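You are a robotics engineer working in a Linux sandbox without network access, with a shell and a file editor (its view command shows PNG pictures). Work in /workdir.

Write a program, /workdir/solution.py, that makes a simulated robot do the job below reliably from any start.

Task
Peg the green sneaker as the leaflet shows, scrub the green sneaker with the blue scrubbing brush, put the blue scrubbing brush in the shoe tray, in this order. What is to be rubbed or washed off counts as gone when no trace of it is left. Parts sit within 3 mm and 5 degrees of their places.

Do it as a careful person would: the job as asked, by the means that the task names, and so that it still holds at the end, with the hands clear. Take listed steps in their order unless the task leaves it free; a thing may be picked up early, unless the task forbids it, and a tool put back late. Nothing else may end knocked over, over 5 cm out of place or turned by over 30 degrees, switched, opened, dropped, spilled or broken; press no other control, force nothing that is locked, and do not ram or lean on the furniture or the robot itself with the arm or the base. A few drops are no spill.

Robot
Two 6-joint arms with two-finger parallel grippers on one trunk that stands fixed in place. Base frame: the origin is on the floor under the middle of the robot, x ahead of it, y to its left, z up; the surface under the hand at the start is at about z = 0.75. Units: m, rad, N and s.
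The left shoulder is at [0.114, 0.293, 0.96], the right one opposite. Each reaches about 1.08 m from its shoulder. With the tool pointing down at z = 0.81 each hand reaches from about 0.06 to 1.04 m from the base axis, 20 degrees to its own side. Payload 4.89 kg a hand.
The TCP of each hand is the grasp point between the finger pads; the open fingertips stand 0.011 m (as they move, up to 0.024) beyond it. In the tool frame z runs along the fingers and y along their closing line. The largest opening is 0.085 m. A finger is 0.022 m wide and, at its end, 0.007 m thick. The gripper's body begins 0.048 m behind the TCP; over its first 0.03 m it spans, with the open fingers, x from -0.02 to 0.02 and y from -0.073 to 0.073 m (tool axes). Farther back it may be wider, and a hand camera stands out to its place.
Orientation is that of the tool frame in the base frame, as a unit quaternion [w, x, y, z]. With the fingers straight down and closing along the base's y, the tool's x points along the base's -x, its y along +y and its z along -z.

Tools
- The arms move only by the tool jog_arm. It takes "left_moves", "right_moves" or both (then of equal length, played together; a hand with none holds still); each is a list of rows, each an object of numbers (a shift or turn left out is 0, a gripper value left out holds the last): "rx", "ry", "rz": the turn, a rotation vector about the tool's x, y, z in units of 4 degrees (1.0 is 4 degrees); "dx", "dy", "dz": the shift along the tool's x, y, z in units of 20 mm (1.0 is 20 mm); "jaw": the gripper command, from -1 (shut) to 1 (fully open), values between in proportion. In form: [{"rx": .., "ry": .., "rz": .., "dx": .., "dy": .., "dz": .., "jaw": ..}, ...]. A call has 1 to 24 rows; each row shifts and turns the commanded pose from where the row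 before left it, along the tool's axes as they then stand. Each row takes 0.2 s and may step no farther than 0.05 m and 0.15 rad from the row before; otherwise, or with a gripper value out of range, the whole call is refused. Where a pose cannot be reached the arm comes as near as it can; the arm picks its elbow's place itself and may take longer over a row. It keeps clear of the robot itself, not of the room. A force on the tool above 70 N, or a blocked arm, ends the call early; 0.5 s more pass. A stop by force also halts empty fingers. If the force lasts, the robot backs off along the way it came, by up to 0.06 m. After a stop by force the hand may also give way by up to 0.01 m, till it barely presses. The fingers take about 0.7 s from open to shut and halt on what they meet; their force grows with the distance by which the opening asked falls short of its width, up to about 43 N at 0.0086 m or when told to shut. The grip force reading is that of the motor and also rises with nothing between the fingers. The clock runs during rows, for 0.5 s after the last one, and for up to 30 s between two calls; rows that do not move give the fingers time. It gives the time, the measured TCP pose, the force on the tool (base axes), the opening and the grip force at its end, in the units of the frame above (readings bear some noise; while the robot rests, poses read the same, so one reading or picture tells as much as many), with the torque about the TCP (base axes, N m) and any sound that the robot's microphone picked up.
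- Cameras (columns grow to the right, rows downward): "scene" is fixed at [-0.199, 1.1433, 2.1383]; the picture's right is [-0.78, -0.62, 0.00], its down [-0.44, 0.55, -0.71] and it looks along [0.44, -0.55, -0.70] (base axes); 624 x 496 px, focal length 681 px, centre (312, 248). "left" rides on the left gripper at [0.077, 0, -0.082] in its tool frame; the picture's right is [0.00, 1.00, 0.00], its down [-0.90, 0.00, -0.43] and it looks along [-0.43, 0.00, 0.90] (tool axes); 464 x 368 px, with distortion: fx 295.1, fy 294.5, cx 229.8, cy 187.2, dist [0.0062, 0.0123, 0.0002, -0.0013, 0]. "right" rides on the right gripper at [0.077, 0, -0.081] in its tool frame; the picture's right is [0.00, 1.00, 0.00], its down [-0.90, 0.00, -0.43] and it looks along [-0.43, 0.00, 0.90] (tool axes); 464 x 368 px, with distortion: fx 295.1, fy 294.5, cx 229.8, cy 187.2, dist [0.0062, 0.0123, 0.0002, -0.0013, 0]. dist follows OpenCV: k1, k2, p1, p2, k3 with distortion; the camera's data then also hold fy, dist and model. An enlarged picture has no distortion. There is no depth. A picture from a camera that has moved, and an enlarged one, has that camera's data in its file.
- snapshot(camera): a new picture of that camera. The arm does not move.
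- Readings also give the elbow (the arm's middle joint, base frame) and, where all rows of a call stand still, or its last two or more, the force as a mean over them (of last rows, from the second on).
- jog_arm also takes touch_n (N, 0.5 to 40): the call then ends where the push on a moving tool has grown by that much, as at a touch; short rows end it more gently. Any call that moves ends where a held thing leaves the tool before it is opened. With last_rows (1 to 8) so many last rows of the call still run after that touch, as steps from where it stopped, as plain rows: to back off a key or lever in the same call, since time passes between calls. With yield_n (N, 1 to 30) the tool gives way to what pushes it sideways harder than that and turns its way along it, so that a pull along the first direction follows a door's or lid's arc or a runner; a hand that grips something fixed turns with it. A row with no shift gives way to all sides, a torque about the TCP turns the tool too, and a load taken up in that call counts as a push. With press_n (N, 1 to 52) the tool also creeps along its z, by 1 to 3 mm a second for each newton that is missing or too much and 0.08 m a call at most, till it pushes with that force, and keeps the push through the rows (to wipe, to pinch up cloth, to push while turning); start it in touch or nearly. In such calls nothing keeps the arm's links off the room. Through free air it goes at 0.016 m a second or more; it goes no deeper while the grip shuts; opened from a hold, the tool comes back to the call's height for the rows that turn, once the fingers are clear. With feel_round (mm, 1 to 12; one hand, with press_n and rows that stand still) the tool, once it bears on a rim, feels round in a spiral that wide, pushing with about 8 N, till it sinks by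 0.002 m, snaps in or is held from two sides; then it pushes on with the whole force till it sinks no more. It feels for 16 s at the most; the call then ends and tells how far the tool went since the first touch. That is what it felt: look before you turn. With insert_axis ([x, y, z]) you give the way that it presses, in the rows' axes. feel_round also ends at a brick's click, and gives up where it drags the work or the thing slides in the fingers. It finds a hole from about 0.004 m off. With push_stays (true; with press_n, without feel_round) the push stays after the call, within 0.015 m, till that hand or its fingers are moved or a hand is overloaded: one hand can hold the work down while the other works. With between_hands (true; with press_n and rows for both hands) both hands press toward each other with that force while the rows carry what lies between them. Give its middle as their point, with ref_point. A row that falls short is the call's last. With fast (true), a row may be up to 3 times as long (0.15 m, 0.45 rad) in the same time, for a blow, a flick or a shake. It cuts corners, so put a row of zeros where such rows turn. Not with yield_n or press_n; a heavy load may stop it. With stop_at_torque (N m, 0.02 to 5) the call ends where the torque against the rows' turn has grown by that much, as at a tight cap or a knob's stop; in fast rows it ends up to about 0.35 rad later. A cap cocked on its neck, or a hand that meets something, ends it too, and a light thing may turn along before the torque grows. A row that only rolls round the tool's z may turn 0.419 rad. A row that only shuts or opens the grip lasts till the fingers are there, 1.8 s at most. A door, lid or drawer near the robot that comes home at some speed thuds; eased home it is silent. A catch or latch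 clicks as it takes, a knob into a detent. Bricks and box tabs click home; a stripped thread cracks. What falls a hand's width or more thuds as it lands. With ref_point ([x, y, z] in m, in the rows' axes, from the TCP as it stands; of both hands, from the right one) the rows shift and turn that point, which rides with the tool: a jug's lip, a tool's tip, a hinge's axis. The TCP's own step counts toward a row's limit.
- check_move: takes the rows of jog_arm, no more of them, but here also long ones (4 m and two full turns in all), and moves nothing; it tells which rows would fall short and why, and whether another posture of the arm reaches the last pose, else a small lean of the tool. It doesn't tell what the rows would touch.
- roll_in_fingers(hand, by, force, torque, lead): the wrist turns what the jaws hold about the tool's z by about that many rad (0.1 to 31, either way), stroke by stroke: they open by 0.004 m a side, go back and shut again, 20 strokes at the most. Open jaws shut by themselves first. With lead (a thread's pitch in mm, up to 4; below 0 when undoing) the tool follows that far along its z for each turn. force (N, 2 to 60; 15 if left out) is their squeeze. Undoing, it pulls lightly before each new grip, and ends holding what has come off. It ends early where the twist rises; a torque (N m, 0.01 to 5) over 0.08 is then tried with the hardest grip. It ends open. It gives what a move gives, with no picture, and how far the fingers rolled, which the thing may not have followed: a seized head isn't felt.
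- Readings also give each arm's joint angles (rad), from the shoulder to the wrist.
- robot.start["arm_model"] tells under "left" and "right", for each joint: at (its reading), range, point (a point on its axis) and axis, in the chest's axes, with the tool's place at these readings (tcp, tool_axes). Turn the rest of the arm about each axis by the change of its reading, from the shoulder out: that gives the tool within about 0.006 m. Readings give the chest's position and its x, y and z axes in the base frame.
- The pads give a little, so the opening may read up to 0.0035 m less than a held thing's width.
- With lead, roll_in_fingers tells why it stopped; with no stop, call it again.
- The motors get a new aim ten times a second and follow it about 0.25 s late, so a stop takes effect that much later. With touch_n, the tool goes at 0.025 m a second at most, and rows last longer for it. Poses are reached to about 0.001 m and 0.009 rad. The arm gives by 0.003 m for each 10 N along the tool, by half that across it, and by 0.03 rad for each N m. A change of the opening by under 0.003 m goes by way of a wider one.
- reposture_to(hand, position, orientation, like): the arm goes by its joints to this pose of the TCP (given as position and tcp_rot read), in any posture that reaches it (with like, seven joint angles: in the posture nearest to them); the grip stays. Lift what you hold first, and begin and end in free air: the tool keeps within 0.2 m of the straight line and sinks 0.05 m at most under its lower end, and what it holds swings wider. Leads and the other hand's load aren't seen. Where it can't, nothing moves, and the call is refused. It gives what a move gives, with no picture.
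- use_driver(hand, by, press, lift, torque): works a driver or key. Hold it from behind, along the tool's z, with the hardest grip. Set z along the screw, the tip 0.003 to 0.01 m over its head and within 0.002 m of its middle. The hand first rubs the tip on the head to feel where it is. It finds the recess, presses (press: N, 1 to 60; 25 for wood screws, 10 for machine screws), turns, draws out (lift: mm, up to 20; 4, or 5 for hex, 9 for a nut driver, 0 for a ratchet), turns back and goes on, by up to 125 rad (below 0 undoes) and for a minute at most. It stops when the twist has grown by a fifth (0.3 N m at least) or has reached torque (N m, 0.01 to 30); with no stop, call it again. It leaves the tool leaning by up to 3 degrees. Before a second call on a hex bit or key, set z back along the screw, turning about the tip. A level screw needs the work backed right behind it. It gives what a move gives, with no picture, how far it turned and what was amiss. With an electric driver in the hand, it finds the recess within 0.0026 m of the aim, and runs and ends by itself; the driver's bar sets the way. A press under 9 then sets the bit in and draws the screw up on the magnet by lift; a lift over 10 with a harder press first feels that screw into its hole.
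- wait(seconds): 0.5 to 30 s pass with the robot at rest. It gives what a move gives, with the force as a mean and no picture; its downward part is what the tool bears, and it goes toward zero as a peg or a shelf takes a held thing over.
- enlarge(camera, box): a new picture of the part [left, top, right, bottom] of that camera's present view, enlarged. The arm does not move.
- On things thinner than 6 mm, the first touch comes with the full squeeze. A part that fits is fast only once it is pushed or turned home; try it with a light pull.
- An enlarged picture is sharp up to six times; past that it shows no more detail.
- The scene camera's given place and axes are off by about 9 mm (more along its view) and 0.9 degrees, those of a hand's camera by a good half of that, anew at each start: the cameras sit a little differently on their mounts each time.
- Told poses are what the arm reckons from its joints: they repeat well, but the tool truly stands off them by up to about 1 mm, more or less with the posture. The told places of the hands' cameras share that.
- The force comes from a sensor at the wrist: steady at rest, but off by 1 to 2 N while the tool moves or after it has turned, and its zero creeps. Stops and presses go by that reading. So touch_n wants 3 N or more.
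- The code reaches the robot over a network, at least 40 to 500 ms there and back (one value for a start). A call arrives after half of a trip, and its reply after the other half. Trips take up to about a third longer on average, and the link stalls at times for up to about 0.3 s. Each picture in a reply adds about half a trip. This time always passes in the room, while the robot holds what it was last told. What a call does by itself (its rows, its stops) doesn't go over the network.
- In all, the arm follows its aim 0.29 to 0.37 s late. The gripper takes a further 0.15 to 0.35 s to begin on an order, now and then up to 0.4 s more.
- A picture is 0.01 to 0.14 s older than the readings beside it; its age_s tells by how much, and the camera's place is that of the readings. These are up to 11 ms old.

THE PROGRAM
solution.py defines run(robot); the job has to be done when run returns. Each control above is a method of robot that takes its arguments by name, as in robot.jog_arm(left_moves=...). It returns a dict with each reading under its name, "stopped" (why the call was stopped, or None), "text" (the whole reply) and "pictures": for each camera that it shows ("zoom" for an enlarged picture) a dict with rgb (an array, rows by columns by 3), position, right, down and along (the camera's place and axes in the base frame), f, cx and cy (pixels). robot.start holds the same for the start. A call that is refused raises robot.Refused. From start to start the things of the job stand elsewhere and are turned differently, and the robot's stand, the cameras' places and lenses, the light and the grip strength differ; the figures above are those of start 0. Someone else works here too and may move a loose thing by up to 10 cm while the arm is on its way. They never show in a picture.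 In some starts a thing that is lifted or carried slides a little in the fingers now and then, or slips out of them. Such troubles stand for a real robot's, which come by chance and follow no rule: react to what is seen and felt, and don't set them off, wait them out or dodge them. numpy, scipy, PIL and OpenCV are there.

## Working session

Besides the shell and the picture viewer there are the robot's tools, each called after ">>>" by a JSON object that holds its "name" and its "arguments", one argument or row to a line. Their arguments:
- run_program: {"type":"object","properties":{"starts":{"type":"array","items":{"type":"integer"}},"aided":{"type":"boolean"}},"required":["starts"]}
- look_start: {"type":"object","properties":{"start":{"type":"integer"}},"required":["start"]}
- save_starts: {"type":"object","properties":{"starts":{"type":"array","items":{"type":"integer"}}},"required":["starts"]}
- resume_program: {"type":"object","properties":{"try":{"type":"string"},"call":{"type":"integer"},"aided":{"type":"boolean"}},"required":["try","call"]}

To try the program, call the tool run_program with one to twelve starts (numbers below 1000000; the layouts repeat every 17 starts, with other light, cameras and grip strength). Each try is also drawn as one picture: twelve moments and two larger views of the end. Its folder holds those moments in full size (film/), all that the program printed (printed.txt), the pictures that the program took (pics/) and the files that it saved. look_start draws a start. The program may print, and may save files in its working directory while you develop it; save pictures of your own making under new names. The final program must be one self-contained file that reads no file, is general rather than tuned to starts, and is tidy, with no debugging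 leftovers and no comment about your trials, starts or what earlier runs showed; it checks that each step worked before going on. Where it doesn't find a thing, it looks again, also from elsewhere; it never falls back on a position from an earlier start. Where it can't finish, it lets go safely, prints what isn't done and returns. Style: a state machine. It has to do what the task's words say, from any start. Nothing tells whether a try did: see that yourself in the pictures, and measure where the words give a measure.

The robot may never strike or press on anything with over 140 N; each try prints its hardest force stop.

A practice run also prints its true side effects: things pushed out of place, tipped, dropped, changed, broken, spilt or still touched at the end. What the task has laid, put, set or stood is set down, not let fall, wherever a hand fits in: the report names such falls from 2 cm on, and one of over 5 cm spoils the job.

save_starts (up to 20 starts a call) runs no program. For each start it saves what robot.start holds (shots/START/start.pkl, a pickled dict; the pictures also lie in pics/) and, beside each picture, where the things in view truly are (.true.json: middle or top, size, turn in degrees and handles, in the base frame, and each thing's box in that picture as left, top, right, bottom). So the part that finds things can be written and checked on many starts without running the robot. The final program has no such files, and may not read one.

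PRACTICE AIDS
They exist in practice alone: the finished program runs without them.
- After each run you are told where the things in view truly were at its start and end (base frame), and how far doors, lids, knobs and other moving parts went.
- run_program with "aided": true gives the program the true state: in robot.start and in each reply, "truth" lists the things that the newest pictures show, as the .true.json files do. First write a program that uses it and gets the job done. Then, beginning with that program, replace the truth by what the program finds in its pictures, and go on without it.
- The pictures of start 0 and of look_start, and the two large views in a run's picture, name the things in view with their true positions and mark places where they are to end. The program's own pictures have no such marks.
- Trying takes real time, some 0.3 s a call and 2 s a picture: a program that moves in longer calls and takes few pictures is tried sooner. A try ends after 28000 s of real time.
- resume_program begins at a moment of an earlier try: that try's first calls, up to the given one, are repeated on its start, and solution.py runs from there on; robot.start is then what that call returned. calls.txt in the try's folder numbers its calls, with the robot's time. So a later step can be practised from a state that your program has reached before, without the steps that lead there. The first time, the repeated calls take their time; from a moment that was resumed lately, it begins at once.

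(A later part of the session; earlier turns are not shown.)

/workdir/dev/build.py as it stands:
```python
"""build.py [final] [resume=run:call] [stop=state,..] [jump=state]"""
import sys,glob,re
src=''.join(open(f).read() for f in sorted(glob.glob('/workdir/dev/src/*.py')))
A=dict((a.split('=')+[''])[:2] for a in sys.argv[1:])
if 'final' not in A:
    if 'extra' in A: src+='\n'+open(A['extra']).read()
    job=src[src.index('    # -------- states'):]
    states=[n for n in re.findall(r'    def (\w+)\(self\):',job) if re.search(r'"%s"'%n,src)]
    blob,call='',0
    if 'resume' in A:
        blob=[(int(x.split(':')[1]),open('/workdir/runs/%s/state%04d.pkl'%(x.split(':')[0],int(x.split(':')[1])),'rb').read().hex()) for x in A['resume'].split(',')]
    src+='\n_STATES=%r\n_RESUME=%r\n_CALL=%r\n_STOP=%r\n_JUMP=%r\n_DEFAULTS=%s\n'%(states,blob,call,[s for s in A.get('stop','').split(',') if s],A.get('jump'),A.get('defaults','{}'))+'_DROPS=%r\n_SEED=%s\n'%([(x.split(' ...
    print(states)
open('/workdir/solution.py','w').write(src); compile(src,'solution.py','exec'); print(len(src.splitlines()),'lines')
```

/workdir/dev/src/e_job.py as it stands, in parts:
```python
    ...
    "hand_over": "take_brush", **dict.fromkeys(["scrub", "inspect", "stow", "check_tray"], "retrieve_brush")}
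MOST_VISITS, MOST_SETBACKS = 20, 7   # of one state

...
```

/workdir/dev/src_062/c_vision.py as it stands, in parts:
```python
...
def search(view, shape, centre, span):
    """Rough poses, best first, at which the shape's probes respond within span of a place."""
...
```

View /tmp/heel.png

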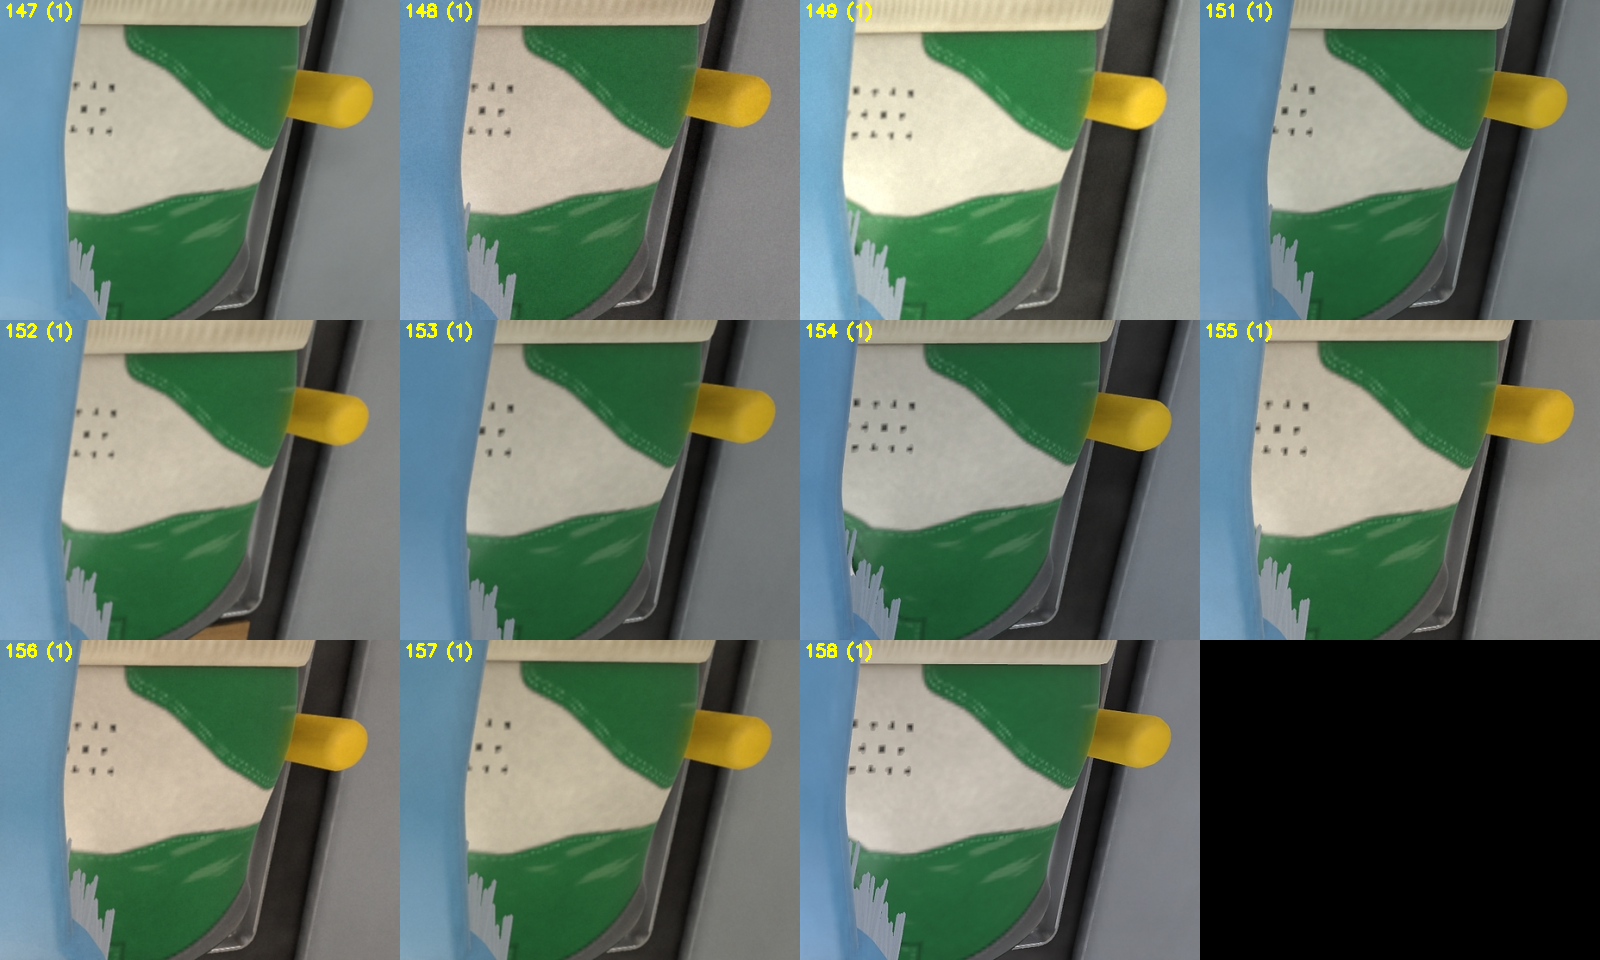

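View /tmp/toe.png

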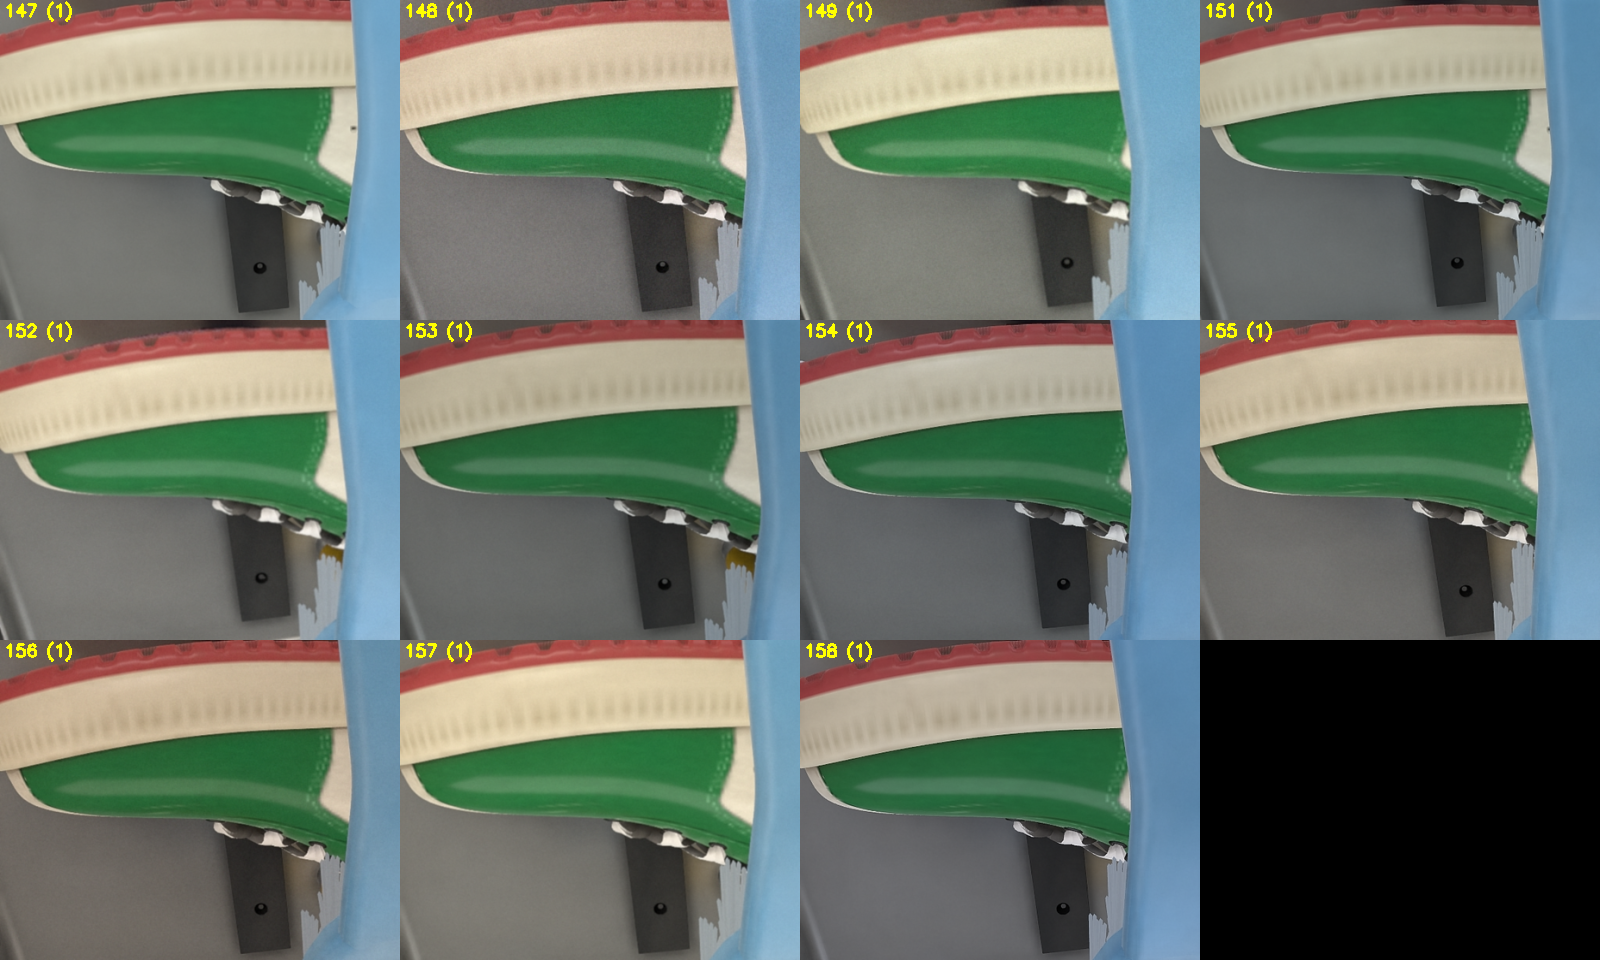

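>>> {"name": "save_starts", "arguments": {
  "starts": [300,301,302,303,304,305,306,307,308,309,310,311,312,313,314,315,316,317,318,319]
}}

```text
shots/300: start.pkl, pics/000_scene.true.json, pics/000_right.true.json, pics/000_left.true.json
shots/301: start.pkl, pics/000_scene.true.json, pics/000_right.true.json, pics/000_left.true.json
shots/302: start.pkl, pics/000_scene.true.json, pics/000_right.true.json, pics/000_left.true.json
shots/303: start.pkl, pics/000_scene.true.json, pics/000_right.true.json, pics/000_left.true.json
shots/304: start.pkl, pics/000_scene.true.json, pics/000_right.true.json, pics/000_left.true.json
shots/305: start.pkl, pics/000_scene.true.json, pics/000_right.true.json, pics/000_left.true.json
shots/306: start.pkl, pics/000_scene.true.json, pics/000_right.true.json, pics/000_left.true.json
shots/307: start.pkl, pics/000_scene.true.json, pics/000_right.true.json, pics/000_left.true.json
shots/308: start.pkl, pics/000_scene.true.json, pics/000_right.true.json, pics/000_left.true.json
shots/309: start.pkl, pics/000_scene.true.json, pics/000_right.true.json, pics/000_left.true.json
shots/310: start.pkl, pics/000_scene.true.json, pics/000_right.true.json, pics/000_left.true.json
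shots/311: start.pkl, pics/000_scene.true.json, pics/000_right.true.json, pics/000_left.true.json
shots/312: start.pkl, pics/000_scene.true.json, pics/000_right.true.json, pics/000_left.true.json
shots/313: start.pkl, pics/000_scene.true.json, pics/000_right.true.json, pics/000_left.true.json
shots/314: start.pkl, pics/000_scene.true.json, pics/000_right.true.json, pics/000_left.true.json
shots/315: start.pkl, pics/000_scene.true.json, pics/000_right.true.json, pics/000_left.true.json
shots/316: start.pkl, pics/000_scene.true.json, pics/000_right.true.json, pics/000_left.true.json
shots/317: start.pkl, pics/000_scene.true.json, pics/000_right.true.json, pics/000_left.true.json
shots/318: start.pkl, pics/000_scene.true.json, pics/000_right.true.json, pics/000_left.true.json
shots/319: start.pkl, pics/000_scene.true.json, pics/000_right.true.json, pics/000_left.true.json
```

```bash
cd /workdir/dev; cat > cs.py <<'E'
import glob,cv2,numpy as np,re
def stats(f):
    im=cv2.imread(f).astype(np.float32); g=im.mean(2)
    hp=g-cv2.GaussianBlur(g,(0,0),1.5); noise=1.48*np.median(abs(hp))/np.sqrt(np.median(g))*8
    a,b=(np.hypot(cv2.Sobel(x,-1,1,0),cv2.Sobel(x,-1,0,1)) for x in (cv2.GaussianBlur(g,(0,0),0.5),cv2.GaussianBlur(g,(0,0),2)))
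    m=b>np.percentile(b,96); sharp=np.percentile(a[m],90)/np.percentile(b[m],90)
    w=(g>np.percentile(g,85))&(im.max(2)<250)&(im.max(2)-im.min(2)<70); c=np.median(im[w],0)
    return np.percentile(g,95),np.median(g),noise,sharp,c[2]/c[1],c[0]/c[1]
R={}
for d in sorted(glob.glob('/workdir/runs/0[4-9]*/pics/000_left.png'))+sorted(glob.glob('/workdir/shots/3*/pics/*left.png')):
    n=int(re.search(r'(?:start|shots/)(\d+)/',d)[1])
    try: R[n]=stats(d)+stats(d.replace('left','right'))
    except Exception as e: pass
N=list(R); A=np.array([R[n] for n in N]); np.set_printoptions(precision=2,suppress=True,linewidth=200)
for k,name in enumerate([s+' '+x for s in 'LR' for x in 'hi med noise sharp red blue'.split()]):
    o=np.argsort(A[:,k]); f=lambda I:' '.join('%d:%.3g'%(N[i],A[i,k]) for i in I)
    print(name,'| low',f(o[:5]),'| med %.3g'%np.median(A[:,k]),'| high',f(o[::-1][:5]))
print(len(N),'150',np.array(R[150]),'\n137',np.array(R[137]))
E
ls /workdir/shots/300 /workdir/shots/300/pics; python cs.py
```

```text
/workdir/shots/300:
pics
start.pkl

/workdir/shots/300/pics:
000_left.json
000_left.png
000_left.true.json
000_right.json
000_right.png
000_right.true.json
000_scene.json
000_scene.png
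000_scene.true.json
L hi | low 119:147 129:157 307:160 121:164 100:164 | med 194 | high 146:245 90:240 78:233 89:232 147:230
L med | low 118:62.7 130:64.3 81:65 125:65.3 312:68.3 | med 93.2 | high 146:151 111:129 88:123 78:122 151:122
L noise | low 316:1.17 141:1.19 132:1.23 312:1.24 114:1.26 | med 1.73 | high 310:3.26 317:3.04 303:2.93 130:2.89 119:2.86
L sharp | low 150:1.6 116:1.6 104:1.65 122:1.67 103:1.69 | med 2.05 | high 142:2.5 305:2.38 89:2.34 125:2.32 158:2.31
L red | low 129:0.948 80:0.952 131:0.955 91:0.967 317:0.968 | med 1.01 | high 112:1.11 156:1.07 318:1.06 141:1.06 113:1.06
L blue | low 141:0.88 312:0.887 118:0.89 150:0.894 90:0.897 | med 0.96 | high 154:1.04 78:1.02 111:1.02 139:1.02 129:1.01
R hi | low 105:146 310:153 117:159 315:161 130:165 | med 195 | high 92:254 302:237 126:236 131:234 305:230
R med | low 310:74 105:74.3 315:79.3 137:79.7 319:79.7 | med 100 | high 138:141 92:134 302:131 131:124 132:121
R noise | low 314:1.23 306:1.26 125:1.36 147:1.36 114:1.42 | med 1.91 | high 303:3 144:2.99 318:2.95 128:2.87 302:2.87
R sharp | low 312:1.7 117:1.78 112:1.78 113:1.78 143:1.78 | med 2.12 | high 310:2.77 142:2.68 123:2.68 133:2.6 80:2.56
R red | low 116:0.94 303:0.945 309:0.951 101:0.952 138:0.968 | med 1.03 | high 83:1.15 80:1.13 145:1.12 89:1.1 155:1.1
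R blue | low 310:0.874 107:0.895 145:0.912 141:0.913 311:0.915 | med 0.982 | high 303:1.07 91:1.06 116:1.06 139:1.05 136:1.05
96 150 [188.33  76.     2.6    1.6    1.03   0.89 196.67 110.     2.05   1.97   1.06   0.96] 
137 [190.33 104.67   2.6    2.21   1.02   0.99 174.33  79.67   1.97   2.44   1.04   0.99]
```

```bash
cd /workdir/dev; sed -i 's/^MOST_VISITS, MOST_SETBACKS = 20, 7 /MOST_VISITS, MOST_SETBACKS = 22, 10 /' src/e_job.py; grep -n "^MOST" src/e_job.py; python build.py stop=check_sneaker drops=set_bar:1:0:9,set_bar:3:0:9 seed=5
```

```text
60:MOST_VISITS, MOST_SETBACKS = 22, 10   # of one state
['survey', 'check_bars', 'take_bar', 'set_bar', 'retrieve_bar', 'check_sneaker', 'retrieve_sneaker', 'take_sneaker', 'lay_sneaker', 'check_pegs', 'take_peg', 'set_peg', 'retrieve_peg', 'stand_peg', 'take_brush', 'hand_over', 'retrieve_brush', 'scrub', 'inspect', 'stow', 'check_tray']
1497 lines
```

>>> {"name": "run_program", "arguments": {
  "starts": [150,116,310,307,303,317]
}}

```text
start 150: the program ran to its end; ended at 299 s after 182 calls; force stops 0; side effects: none; picture: runs/064_start150/film.png
truly, at the start (base frame, m): scrubbing cradle middle [0.592, 0.016, 0.779], turned -90.0 degrees; rest bar middle [0.754, 0.12, 0.763], turned -1.0 degrees; rest bar middle [0.808, 0.12, 0.763], turned -1.0 degrees; holding peg middle [0.86, 0.184, 0.802], turned -91.0 degrees; holding peg middle [0.86, 0.119, 0.802], turned -91.0 degrees; holding peg middle [0.859, 0.054, 0.802], turned -91.0 degrees; green sneaker middle [0.655, 0.354, 0.804], turned -2.0 degrees; blue scrubbing brush middle [0.589, -0.503, 0.765], turned -111.0 degrees; worn stud middle [0.593, 0.713, 0.91], turned -90.0 degrees; worn stud middle [0.643, 0.713, 0.91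], turned -90.0 degrees; worn stud middle [0.592, 0.769, 0.91], turned -90.0 degrees; worn stud middle [0.648, 0.769, 0.91], turned -90.0 degrees; new stud middle [0.578, 0.523, 0.776], turned -90.0 degrees; new stud middle [0.578, 0.577, 0.776], turned -90.0 degrees; new stud middle [0.632, 0.523, 0.776], turned -90.0 degrees; new stud middle [0.632, 0.577, 0.776], turned -90.0 degrees
truly, at the end (base frame, m): scrubbing cradle middle [0.592, 0.016, 0.779], turned -90.0 degrees; rest bar middle [0.732, 0.099, 0.763], turned 6.0 degrees; rest bar middle [0.808, 0.12, 0.763], turned -1.0 degrees; holding peg middle [0.86, 0.184, 0.802], turned -91.0 degrees; holding peg middle [0.86, 0.119, 0.802], turned -91.0 degrees; holding peg middle [0.859, 0.054, 0.802], turned -91.0 degrees; green sneaker middle [0.655, 0.354, 0.804], turned -2.0 degrees; blue scrubbing brush middle [0.589, -0.503, 0.765], turned -111.0 degrees; worn stud middle [0.593, 0.713, 0.91], turned -90.0 degrees; new stud middle [0.578, 0.577, 0.776], turned -90.0 degrees; stud block middle [0.605, 0.55, 0.759], turned -90.0 degrees; rugby boot middle [0.62, 0.792, 0.859], turned -90.0 degrees; shoe tray middle [0.655, 0.354, 0.756], turned -92.0 degrees; iron boot jack middle [0.62, 0.81, 0.82], turned -90.0 degrees
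truly, parts that move: soap pump slides from 0 (shut) to 10 (open) mm: -0 at the start, -0 to -0 on the way, -0 at the end; white cleaner spray button slides from 0 (shut) to 4 (open) mm: -0 at the start, -0 to -0 on the way, -0 at the end
Setback in set_bar: the left hand lost what it held
Setback in retrieve_bar: the left hand met something on its way down
Setback in take_bar: the left hand met something on its way down
Setback in take_bar: the left hand met something on its way down
Setback in take_bar: the left hand met something on its way down
Setback in take_bar: the left hand met something on its way down
Setback in take_bar: the left hand met something on its way down
Setback in take_bar: the left hand met something on its way down
Setback in take_bar: the left hand met something on its way down
Setback in take_bar: the left hand met something on its way down
Setback in take_bar: the left hand met something on its way down
Setback in take_bar: the left hand met something on its way down
Not done: pegging the sneaker; scrubbing the sneaker; putting the brush in the tray

start 116: the program ran to its end; ended at 242 s after 125 calls; force stops 0; side effects: none; picture: runs/064_start116/film.png
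truly, at the start (base frame, m): scrubbing cradle middle [0.592, 0.016, 0.779], turned -90.0 degrees; rest bar middle [0.754, 0.121, 0.763], turned -1.0 degrees; rest bar middle [0.808, 0.12, 0.763], turned -1.0 degrees; holding peg middle [0.86, 0.184, 0.802], turned -91.0 degrees; holding peg middle [0.86, 0.119, 0.802], turned -91.0 degrees; holding peg middle [0.859, 0.054, 0.802], turned -91.0 degrees; green sneaker middle [0.655, 0.354, 0.804], turned -2.0 degrees; blue scrubbing brush middle [0.589, -0.503, 0.765], turned -111.0 degrees; worn stud middle [0.593, 0.713, 0.91], turned -90.0 degrees; worn stud middle [0.643, 0.713, 0.91], turned -90.0 degrees; new stud middle [0.632, 0.523, 0.776], turned -90.0 degrees; new stud middle [0.578, 0.523, 0.776], turned -90.0 degrees; new stud middle [0.632, 0.577, 0.776], turned -90.0 degrees; new stud middle [0.578, 0.577, 0.776], turned -90.0 degrees; stud block middle [0.605, 0.55, 0.759], turned -90.0 degrees; rugby boot middle [0.619, 0.792, 0.859], turned -90.0 degrees
truly, at the end (base frame, m): scrubbing cradle middle [0.592, 0.016, 0.779], turned -90.0 degrees; rest bar middle [0.591, -0.035, 0.763], turned 90.0 degrees; rest bar middle [0.592, 0.116, 0.763], turned 89.0 degrees; holding peg middle [0.86, 0.184, 0.802], turned -91.0 degrees; holding peg middle [0.859, 0.119, 0.802], turned -91.0 degrees; holding peg middle [0.859, 0.054, 0.802], turned -91.0 degrees; green sneaker middle [0.655, 0.354, 0.804], turned -2.0 degrees; blue scrubbing brush middle [0.589, -0.503, 0.765], turned -111.0 degrees; new stud middle [0.578, 0.577, 0.776], turned -90.0 degrees; stud block middle [0.605, 0.55, 0.759], turned -90.0 degrees; shoe tray middle [0.655, 0.354, 0.756], turned -92.0 degrees; iron boot jack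 middle [0.62, 0.81, 0.82], turned -90.0 degrees; beige rag middle [0.894, 0.492, 0.765], its own corners [[0.9, 0.516, 0.753], [1.029, 0.501, 0.759], [0.851, 0.361, 0.787], [0.793, 0.576, 0.755]], 57% lying open
truly, parts that move: soap pump slides from 0 (shut) to 10 (open) mm: -0 at the start, -0 to -0 on the way, -0 at the end; white cleaner spray button slides from 0 (shut) to 4 (open) mm: -0 at the start, -0 to -0 on the way, -0 at the end
Setback in set_bar: the left hand lost what it held
Setback in set_bar: the left hand lost what it held
Not done: pegging the sneaker; scrubbing the sneaker; putting the brush in the tray

start 310: the program ran to its end; ended at 229 s after 137 calls; force stops 0; side effects: none; picture: runs/064_start310/film.png
truly, at the start (base frame, m): scrubbing cradle middle [0.565, 0.015, 0.779], turned -90.0 degrees; rest bar middle [0.729, 0.118, 0.763], turned 0.0 degrees; rest bar middle [0.783, 0.118, 0.763], turned 0.0 degrees; holding peg middle [0.835, 0.183, 0.802], turned -90.0 degrees; holding peg middle [0.835, 0.118, 0.802], turned -90.0 degrees; holding peg middle [0.836, 0.053, 0.802], turned -90.0 degrees; green sneaker middle [0.593, 0.352, 0.804], turned 2.0 degrees; blue scrubbing brush middle [0.523, -0.496, 0.765], turned -111.0 degrees; worn stud middle [0.543, 0.713, 0.91], turned -90.0 degrees; worn stud middle [0.593, 0.713, 0.91], turned -90.0 degrees; black-bristled shoe brush middle [0.731, -0.081, 0.768], turned -108.0 degrees; worn stud middle [0.542, 0.769, 0.91], turned -90.0 degrees; worn stud middle [0.598, 0.769, 0.91], turned -90.0 degrees; new stud middle [0.528, 0.523, 0.776], turned -90.0 degrees; new stud middle [0.582, 0.523, 0.776], turned -90.0 degrees; new stud middle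 [0.528, 0.577, 0.776], turned -90.0 degrees
truly, at the end (base frame, m): scrubbing cradle middle [0.565, 0.015, 0.779], turned -90.0 degrees; rest bar middle [0.566, -0.037, 0.763], turned 90.0 degrees; rest bar middle [0.565, 0.114, 0.763], turned 90.0 degrees; holding peg middle [0.835, 0.183, 0.802], turned -90.0 degrees; holding peg middle [0.835, 0.118, 0.802], turned -90.0 degrees; holding peg middle [0.836, 0.053, 0.802], turned -90.0 degrees; green sneaker middle [0.593, 0.352, 0.804], turned 2.0 degrees; blue scrubbing brush middle [0.523, -0.496, 0.765], turned -111.0 degrees; black-bristled shoe brush middle [0.731, -0.081, 0.768], turned -108.0 degrees; new stud middle [0.528, 0.523, 0.776], turned -90.0 degrees; new stud middle [0.582, 0.523, 0.776], turned -90.0 degrees; new stud middle [0.528, 0.577, 0.776], turned -90.0 degrees; brass wire brush middle [0.722, -0.251, 0.76], turned -83.0 degrees; new stud middle [0.582, 0.577, 0.776], turned -90.0 degrees; stud block middle [0.555, 0.55, 0.759], turned -90.0 degrees; peg board middle [0.784, 0.118, 0.763], turned -90.0 degrees
truly, parts that move: white cleaner spray button slides from 0 (shut) to 4 (open) mm: -0 at the start, -0 to -0 on the way, -0 at the end
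Setback in set_bar: the left hand lost what it held
Setback in set_bar: the left hand lost what it held
Not done: pegging the sneaker; scrubbing the sneaker; putting the brush in the tray

start 307: the program ran to its end; ended at 264 s after 155 calls; force stops 0; side effects: none; picture: runs/064_start307/film.png
truly, at the start (base frame, m): scrubbing cradle middle [0.597, 0.117, 0.779], turned -90.0 degrees; rest bar middle [0.781, 0.22, 0.763], turned 0.0 degrees; rest bar middle [0.835, 0.22, 0.763], turned 0.0 degrees; holding peg middle [0.887, 0.285, 0.802], turned -90.0 degrees; holding peg middle [0.887, 0.22, 0.802], turned -90.0 degrees; holding peg middle [0.887, 0.155, 0.802], turned -90.0 degrees; green sneaker middle [0.652, 0.47, 0.804], turned 0.0 degrees; blue scrubbing brush middle [0.565, -0.399, 0.765], turned -123.0 degrees; shoe tray middle [0.652, 0.469, 0.756], turned -90.0 degrees; new stud middle [0.578, 0.623, 0.776], turned -90.0 degrees
truly, at the end (base frame, m): scrubbing cradle middle [0.597, 0.117, 0.779], turned -90.0 degrees; rest bar middle [0.597, 0.065, 0.763], turned 90.0 degrees; rest bar middle [0.596, 0.217, 0.763], turned 91.0 degrees; holding peg middle [0.887, 0.285, 0.802], turned -90.0 degrees; holding peg middle [0.887, 0.22, 0.802], turned -90.0 degrees; holding peg middle [0.887, 0.155, 0.802], turned -90.0 degrees; green sneaker middle [0.652, 0.47, 0.804], turned 0.0 degrees; blue scrubbing brush middle [0.565, -0.399, 0.765], turned -123.0 degrees; shoe tray middle [0.652, 0.469, 0.756], turned -90.0 degrees; new stud middle [0.578, 0.623, 0.776], turned -90.0 degrees
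truly, parts that move: soap pump slides from 0 (shut) to 10 (open) mm: -0 at the start, -0 to -0 on the way, -0 at the end
Setback in set_bar: the left hand lost what it held
Setback in set_bar: the left hand lost what it held
Setback in set_bar: the left hand lost what it held
Setback in set_bar: the left hand lost what it held
Not done: pegging the sneaker; scrubbing the sneaker; putting the brush in the tray

start 303: the program ran to its end; ended at 211 s after 135 calls; force stops 0; side effects: none; picture: runs/064_start303/film.png
truly, at the start (base frame, m): scrubbing cradle middle [0.592, 0.016, 0.779], turned -90.0 degrees; rest bar middle [0.754, 0.12, 0.763], turned -1.0 degrees; rest bar middle [0.808, 0.12, 0.763], turned -1.0 degrees; holding peg middle [0.86, 0.184, 0.802], turned -91.0 degrees; holding peg middle [0.86, 0.119, 0.802], turned -91.0 degrees; holding peg middle [0.859, 0.054, 0.802], turned -91.0 degrees; green sneaker middle [0.655, 0.354, 0.804], turned -2.0 degrees; blue scrubbing brush middle [0.589, -0.503, 0.765], turned -111.0 degrees; new stud middle [0.632, 0.523, 0.776], turned -90.0 degrees; new stud middle [0.578, 0.523, 0.776], turned -90.0 degrees; new stud middle [0.632, 0.577, 0.776], turned -90.0 degrees; new stud middle [0.578, 0.577, 0.776], turned -90.0 degrees; stud block middle [0.605, 0.55, 0.759], turned -90.0 degrees; shoe tray middle [0.655, 0.354, 0.756], turned -92.0 degrees; rugby boot middle [0.62, 0.792, 0.859], turned -90.0 degrees; beige rag middle [0.894, 0.492, 0.765], its own corners [[0.9, 0.516, 0.753], [1.029, 0.501, 0.759], [0.851, 0.361, 0.787], [0.793, 0.576, 0.755]], 57% lying open
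truly, at the end (base frame, m): scrubbing cradle middle [0.592, 0.016, 0.779], turned -90.0 degrees; rest bar middle [0.591, -0.035, 0.763], turned 89.0 degrees; rest bar middle [0.592, 0.116, 0.763], turned 90.0 degrees; holding peg middle [0.86, 0.184, 0.802], turned -91.0 degrees; holding peg middle [0.86, 0.119, 0.802], turned -91.0 degrees; holding peg middle [0.859, 0.054, 0.802], turned -91.0 degrees; green sneaker middle [0.655, 0.354, 0.804], turned -2.0 degrees; blue scrubbing brush middle [0.589, -0.503, 0.765], turned -111.0 degrees; new stud middle [0.632, 0.523, 0.776], turned -90.0 degrees; new stud middle [0.578, 0.523, 0.776], turned -90.0 degrees; stud block middle [0.605, 0.55, 0.759], turned -90.0 degrees; shoe tray middle [0.655, 0.354, 0.756], turned -92.0 degrees; beige rag middle [0.894, 0.492, 0.765], its own corners [[0.9, 0.516, 0.753], [1.029, 0.501, 0.759], [0.851, 0.361, 0.787], [0.793, 0.576, 0.755]], 57% lying open
Setback in set_bar: the left hand lost what it held
Setback in set_bar: the left hand lost what it held
Not done: pegging the sneaker; scrubbing the sneaker; putting the brush in the tray

start 317: the program ran to its end; ended at 274 s after 154 calls; force stops 0; side effects: none; picture: runs/064_start317/film.png
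truly, at the start (base frame, m): scrubbing cradle middle [0.588, 0.075, 0.779], turned -90.0 degrees; rest bar middle [0.769, 0.173, 0.763], turned -3.0 degrees; rest bar middle [0.823, 0.17, 0.763], turned -3.0 degrees; holding peg middle [0.878, 0.231, 0.802], turned -93.0 degrees; holding peg middle [0.875, 0.167, 0.802], turned -93.0 degrees; holding peg middle [0.871, 0.102, 0.802], turned -93.0 degrees; green sneaker middle [0.652, 0.401, 0.804], turned 180.0 degrees; blue scrubbing brush middle [0.594, -0.424, 0.765], turned -86.0 degrees; new stud middle [0.578, 0.573, 0.776], turned -90.0 degrees; black-bristled shoe brush middle [0.781, -0.031, 0.768], turned -108.0 degrees; shoe tray middle [0.651, 0.402, 0.756], turned 90.0 degrees; new stud middle [0.632, 0.573, 0.776], turned -90.0 degrees; right red sneaker middle [0.735, -0.297, 0.801], turned -41.0 degrees; brass wire brush middle [0.772, -0.201, 0.76], turned -83.0 degrees; worn stud middle [0.593, 0.763, 0.91], turned -90.0 degrees; new stud middle [0.578, 0.627, 0.776], turned -90.0 degrees
truly, at the end (base frame, m): scrubbing cradle middle [0.585, 0.075, 0.779], turned -90.0 degrees; rest bar middle [0.584, 0.024, 0.763], turned 90.0 degrees; rest bar middle [0.586, 0.176, 0.763], turned 90.0 degrees; holding peg middle [0.878, 0.231, 0.802], turned -93.0 degrees; holding peg middle [0.875, 0.167, 0.802], turned -93.0 degrees; holding peg middle [0.871, 0.102, 0.802], turned -93.0 degrees; green sneaker middle [0.652, 0.401, 0.804], turned 180.0 degrees; blue scrubbing brush middle [0.594, -0.424, 0.765], turned -86.0 degrees; new stud middle [0.578, 0.573, 0.776], turned -90.0 degrees; black-bristled shoe brush middle [0.781, -0.031, 0.768], turned -108.0 degrees; shoe tray middle [0.651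, 0.402, 0.756], turned 90.0 degrees; new stud middle [0.632, 0.573, 0.776], turned -90.0 degrees; right red sneaker middle [0.735, -0.297, 0.801], turned -41.0 degrees; brass wire brush middle [0.772, -0.201, 0.76], turned -83.0 degrees; worn stud middle [0.593, 0.763, 0.91], turned -90.0 degrees; new stud middle [0.578, 0.627, 0.776], turned -90.0 degrees
truly, parts that move: soap pump slides from 0 (shut) to 10 (open) mm: -0 at the start, -0 to -0 on the way, -0 at the end
Setback in set_bar: the left hand lost what it held
Setback in retrieve_bar: the left hand lost what it held
Setback in set_bar: the left hand lost what it held
Not done: pegging the sneaker; scrubbing the sneaker; putting the brush in the tray
```

```bash
cd /workdir/dev; W=175 ./lg 064_start150 28 100 | grep -v "fit PEG\|fit CRADLE\|detect" | cut -c1-175 | head -90; grep -c "lost what" /workdir/runs/064_start307/log.txt; grep -n "FORCED\|lost what" /workdir/runs/064_start307/log.txt /workdir/runs/064_start317/log.txt
```

```text
 28 45.1 jog l 2 [753.8 120.6 799.3] F [0.0,0.5,-1.4] M [-0.05,-0.02,-0.01] gap 0.03 37.0 
 28 45.1 STATE set_bar
 28 45.1 FORCED DROP
 29 47.1 jog l 6 [705.1 71.2 821.9] F [-0.1,1.3,0.7] M [-0.17,0.01,-0.02] gap 0.046 0.0 
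 30 48.7 jog l 1 -1.0 [705.2 71.3 821.8] F [-0.1,1.6,0.5] M [-0.21,0.0,-0.01] gap 0.0 24.1 
 30 48.7 SETBACK the left hand lost what it held
 31 49.8 jog r 1 [ 430.6 -560.2 1079.7] F [0.0,-0.5,-0.4] M [0.1,-0.01,0.02] gap 0.0853 0.1 
 32 50.8 jog l 1 [705.2 71.3 821.8] F [0.0,1.7,0.9] M [-0.23,0.02,-0.01] gap 0.0 24.4 
 33 52.2 jog l 3 [704.9 71.2 861.7] F [-0.3,1.3,0.7] M [-0.15,-0.04,-0.02] gap 0.0 23.7 
 33 52.2 STATE check_bars
 34 55.1 jog l 10 [ 608.9 16. 1008.4] F [0.0,2.9,3.5] M [-0.39,-0.01,0.01] gap 0.0 23.4 
 35 55.1 fit BAR (587.7 114.8 754.3 | yaw 1.9 tilt 0.2) q 0.14 d [-4.9 -0.4 0.2 -0. -0. 2.2]
 35 55.1 fit BAR (587.7 -31.4 754.2 | yaw 0.9 tilt 0.2) q 0.14 d [-4.1 4.3 -0.1 -0. 0. 1.2]
 35 55.1 STATE retrieve_bar
 36 57.2 jog l 3 [ 725.6 71.7 1008. ] F [-0.5,3.2,4.3] M [-0.45,-0.09,0.02] gap 0.0 23.4 
 37 57.2 askew 19 1.5s
 38 60.6 jog l 4 [667.3 124.2 983.4] F [0.1,2.1,3.2] M [-0.21,0.13,-0.09] gap 0.0 23.5 
 40 63.6 jog l 9 [729.6 159.7 984.1] F [-0.4,-0.8,-0.2] M [0.08,-0.08,0.0] gap 0.0 23.7 
 41 63.6 fit BAR (731.7 98.8 754.7 | yaw 96.8 tilt 0.4) q 0.74 d [ 0.2 -6.6 4.6 -27.4 -1.8 1.2]
 41 63.6 fit BAR (732.0 98.8 754.5 | yaw 96.8 tilt 1.6) q 0.75 d [ 1.1 -6.4 1. -20.4 -5.8 2.6]
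 41 63.6 fit BAR_ON_EDGE (697.7 232.6 767.3 | yaw -0.7 tilt 23.7) q 0.59 d [ 15.4 9.4 4.6 9.8 -17.1 -2.9]
 41 63.6 fit BAR_ON_EDGE (707.8 210.4 815.4 | yaw 2.3 tilt 13.3) q 0.33 d [ 3.9 4.7 31.9 13.8 -2.4 -3.3]
 41 63.6 fit BAR_ON_EDGE (696.5 213.9 798.0 | yaw 3.4 tilt 14.9) q 0.30 d [-3.5 6.3 20.9 12.5 1. -2.1]
 41 63.6 fit BAR_ON_EDGE (697.6 234.7 754.4 | yaw 3.9 tilt 32.7) q 0.36 d [ 1.4 8.4 -10.4 16.9 -13.1 1.3]
 41 63.6 fit BAR_ON_EDGE (711.7 223.6 761.0 | yaw 9.9 tilt 31.3) q 0.51 d [-15.1 7.1 7.8 12.6 5.2 -2.6]
 41 63.6 fit BAR (624.8 82.8 784.2 | yaw 110.4 tilt 37.3) q 0.19 d [ 7.1 4.6 -1.6 -7.6 8.2 8.2]
 43 66.5 jog l 1 0.08235294117647052 [729.6 160.4 983.8] F [-0.2,-0.4,-0.5] M [0.04,-0.05,0.0] gap 0.0464 0.0 
 44 69.0 jog l 4 [736.7 55.6 928.9] F [-0.4,0.6,0.4] M [-0.09,-0.06,-0.01] gap 0.0464 0.0 
 45 75.5 jog l 24 {'touch_n': 5} [736.9 55.5 809.9] F [0.6,0.5,-0.5] M [-0.06,0.09,0.0] gap 0.0464 0.1 
 46 77.4 jog l 8 {'touch_n': 5} [737.2 55.6 793.5] F [0.0,-0.2,1.3] M [-0.01,0.03,0.01] gap 0.0464 0.2 row 5 (left touch 
 47 79.3 jog l 5 {'press_n': 8} [737.5 55.6 793.2] F [-0.7,0.4,7.1] M [0.09,0.24,0.01] gap 0.0467 1.5 
 48 82.1 jog l 10 [735.7 55.1 924.7] F [0.1,0.3,-0.7] M [-0.03,0.02,0.0] gap 0.0464 0.1 
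 49 83.2 jog l 1 [736.5 54.9 929.7] F [0.0,-0.4,-0.1] M [0.07,-0.01,-0.01] gap 0.0464 0.1 
 49 83.2 SETBACK the left hand met something on its way down
 50 84.2 jog r 1 [ 430.4 -560.2 1079.9] F [-0.2,-1.2,0.1] M [0.2,-0.04,0.01] gap 0.0853 0.1 
 51 85.2 jog l 1 [736.6 54.8 929.6] F [-0.3,-0.2,-0.1] M [0.03,-0.06,-0.01] gap 0.0464 0.0 
 52 86.7 jog l 3 [736.5 54.9 969.7] F [-0.2,-0.2,-0.6] M [0.02,-0.03,-0.01] gap 0.0464 0.1 
 52 86.7 STATE check_bars
 53 89.7 jog l 11 [ 608.9 15.2 1008.1] F [-0.2,2.1,4.0] M [-0.29,-0.03,0.01] gap 0.0464 0.0 
 54 89.7 fit BAR (588.0 115.4 753.9 | yaw 3.3 tilt 0.2) q 0.10 d [-4.8 0.1 0.1 0. -0. 3.6]
 54 89.7 fit BAR (588.4 -30.7 754.4 | yaw 1.2 tilt 0.2) q 0.16 d [-3.5 5. 0.5 -0. -0. 1.6]
 54 89.7 STATE retrieve_bar
 55 91.9 jog l 3 [ 725.6 71.2 1008.4] F [-0.4,2.3,3.8] M [-0.33,-0.06,0.01] gap 0.0464 0.0 
 56 91.9 askew 20 1.4s
 57 95.4 jog l 4 [671.4 124.7 982.1] F [-0.1,0.6,2.1] M [-0.02,0.07,-0.02] gap 0.0464 0.0 
 59 98.5 jog l 9 [733.6 160.3 981.5] F [0.5,-1.2,-0.1] M [0.15,0.05,-0.01] gap 0.0464 0.0 
 60 98.5 fit BAR (732.9 98.5 754.3 | yaw 96.7 tilt 3.2) q 0.80 d [ -0.2 -4.2 3.8 -17.9 4.6 -1.1]
 60 98.5 fit BAR (732.8 98.5 754.3 | yaw 96.7 tilt 3.1) q 0.80 d [ -0.2 -4.5 4. -19.2 4.8 -1.3]
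 60 98.5 fit BAR_ON_EDGE (626.6 193.5 846.5 | yaw 16.9 tilt 31.6) q 0.16 d [-62.3 6.7 1.9 -3.8 -5.7 5.7]
 60 98.5 fit BAR_ON_EDGE (653.1 194.8 806.8 | yaw 15.9 tilt 16.5) q 0.16 d [-23.7 -8.6 -14.7 -11.2 -25.9 12.6]
 60 98.5 fit BAR_ON_EDGE (717.6 116.4 770.6 | yaw 90.0 tilt 5.3) q 0.47 d [ 4.4 0.2 4.5 7.9 3.7 -0.5]
 60 98.5 fit BAR_ON_EDGE (686.2 234.0 755.9 | yaw 1.0 tilt 33.6) q 0.44 d [ 3.3 8.8 -9.9 17.5 -26.6 4.5]
 60 98.5 fit BAR_ON_EDGE (698.7 234.9 758.8 | yaw 1.0 tilt 35.6) q 0.38 d [ 7.7 8. 5.9 21. -26.4 4.7]
 60 98.5 fit BAR_ON_EDGE (796.3 123.6 785.4 | yaw 89.5 tilt 12.1) q 0.41 d [ 0.6 -9.3 -12.8 -7.5 -1.8 0.5]
 60 98.5 STATE take_bar
 61 102.6 jog l 13 [754.7 98.7 982.5] F [-0.3,2.3,4.1] M [-0.33,-0.03,0.0] gap 0.0464 0.1 
 62 102.6 fit BAR (732.9 98.8 750.8 | yaw 96.5 tilt 0.0) q 0.72 d [ 0.2 -0.1 -3.2 0. 0. -0.2]
 62 102.6 fit BAR (732.9 98.7 750.8 | yaw 96.5 tilt 0.0) q 0.72 d [ 0. -1.6 -3.2 0. 0. 0.5]
 62 102.6 fit BAR (809.1 119.3 752.4 | yaw 89.6 tilt 0.0) q 0.87 d [-0.2 -1.3 -1.6 0. -0. 1.6]
 63 104.7 jog l 1 -0.05882352941176472 [754.9 98.9 982.2] F [-0.3,2.6,3.9] M [-0.37,-0.04,0.01] gap 0.04 0.1 
 64 108.3 jog l 14 [733.1 98.6 850.6] F [-0.4,-0.5,-0.1] M [0.05,-0.07,0.01] gap 0.04 0.1 
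 65 108.3 fit BAR (731.3 99.3 754.6 | yaw 96.2 tilt 0.0) q 0.70 d [ 0.8 1.6 3.8 -0. 0. -0.3]
 66 110.0 jog l 2 [731.4 99.2 819.2] F [-0.2,-0.5,0.0] M [0.06,-0.03,0.0] gap 0.04 0.1 
 67 112.2 jog l 9 {'touch_n': 5} [731.8 99.6 794.9] F [0.1,-0.5,0.8] M [0.03,0.03,0.01] gap 0.04 0.5 row 8 (left touch 
 67 112.2 SETBACK the left hand met something on its way down
 68 113.3 jog r 1 [ 430.3 -560.2 1079.9] F [0.1,-0.2,-0.9] M [0.04,0.01,0.0] gap 0.0853 0.0 
 69 114.3 jog l 1 [731.8 99.6 795. ] F [0.2,-0.6,-0.2] M [0.07,0.03,0.0] gap 0.04 0.0 
 70 115.8 jog l 3 [731.7 99.2 835. ] F [0.2,0.0,-0.6] M [0.0,0.03,-0.01] gap 0.04 0.1 
 70 115.8 STATE check_bars
 71 119.4 jog l 14 [ 609.5 15. 1007. ] F [0.1,2.4,3.6] M [-0.34,0.01,0.01] gap 0.04 0.0 
 72 119.4 fit BAR (588.4 115.1 753.5 | yaw 2.6 tilt 0.2) q 0.18 d [-4.4 -0.2 -0.2 -0. 0. 3. ]
 72 119.4 fit BAR (590.8 -35.3 753.7 | yaw -5.1 tilt 0.2) q 0.10 d [-1.1 0.5 -0.1 0. 0. -4.7]
 72 119.4 STATE take_bar
 73 121.8 jog l 4 [754.7 98.7 982.4] F [0.2,1.9,3.9] M [-0.27,0.02,0.0] gap 0.04 0.2 
 74 121.8 fit BAR (732.4 98.1 752.9 | yaw 96.4 tilt 0.0) q 0.73 d [-0.4 0.5 -1.1 0. 0. -0.3]
 74 121.8 fit BAR (732.4 98.1 752.9 | yaw 96.4 tilt 0.0) q 0.73 d [-0.5 -1.1 -1.1 0. 0. 2.4]
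 74 121.8 fit BAR (809.1 119.2 753.8 | yaw 89.3 tilt 0.0) q 0.81 d [-0.3 -1.2 -0.2 0. 0. 1.3]
 75 123.7 jog l 1 -0.05882352941176472 [754.4 98.5 981.9] F [-0.1,2.5,3.7] M [-0.35,-0.02,0.01] gap 0.04 0.0 
 76 127.3 jog l 14 [732. 98.1 852.8] F [-0.1,-0.1,0.1] M [0.02,-0.01,0.01] gap 0.04 0.0 
 77 127.3 fit BAR (731.7 99.2 753.8 | yaw 96.7 tilt 0.0) q 0.60 d [1.1 0.6 0.9 0. 0. 0.3]
 78 129.0 jog l 2 [731.1 99.5 818.6] F [-0.4,0.1,0.3] M [-0.02,-0.05,0.0] gap 0.04 0.2 
 79 131.1 jog l 8 {'touch_n': 5} [732.1 99.5 794.8] F [0.5,-0.6,0.6] M [0.07,0.11,0.02] gap 0.04 0.4 row 7 (left touch 
 79 131.1 SETBACK the left hand met something on its way down
 80 132.2 jog r 1 [ 430.3 -560.2 1079.9] F [-0.6,-0.1,-0.2] M [0.04,-0.1,0.0] gap 0.0853 0.0 
 81 133.2 jog l 1 [732. 99.5 794.9] F [0.7,-0.2,-0.3] M [0.03,0.11,0.01] gap 0.04 0.1 
 82 134.7 jog l 3 [731.2 99.7 834.6] F [-0.1,-0.1,-0.4] M [0.04,-0.02,-0.01] gap 0.04 0.1 
 82 134.7 STATE check_bars
 83 138.3 jog l 14 [ 609.8 15.6 1007.3] F [0.1,2.8,2.9] M [-0.38,0.0,0.02] gap 0.04 0.0 
 84 138.3 fit BAR (588.0 115.8 753.2 | yaw 1.6 tilt 0.2) q 0.14 d [-4.4 0.6 -0.7 -0. 0. 1.9]
 84 138.3 fit BAR (590.8 -35.5 753.9 | yaw -5.6 tilt 0.2) q 0.10 d [-0.7 0.3 -0.2 0. 0. -5.3]
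4
/workdir/runs/064_start307/log.txt:50:  28   45.5 FORCED DROP
/workdir/runs/064_start307/log.txt:53:  30   49.9 SETBACK the left hand lost what it held
/workdir/runs/064_start307/log.txt:112:  64  108.3 SETBACK the left hand lost what it held
/workdir/runs/064_start307/log.txt:164:  90  151.9 FORCED DROP
/workdir/runs/064_start307/log.txt:167:  92  155.7 SETBACK the left hand lost what it held
/workdir/runs/064_start307/log.txt:214: 113  192.3 SETBACK the left hand lost what it held
/workdir/runs/064_start317/log.txt:51:  28   41.6 FORCED DROP
/workdir/runs/064_start317/log.txt:54:  30   47.2 SETBACK the left hand lost what it held
/workdir/runs/064_start317/log.txt:89:  48   78.5 SETBACK the left hand lost what it held
/workdir/runs/064_start317/log.txt:200: 110  197.3 FORCED DROP
/workdir/runs/064_start317/log.txt:203: 112  202.1 SETBACK the left hand lost what it held
```

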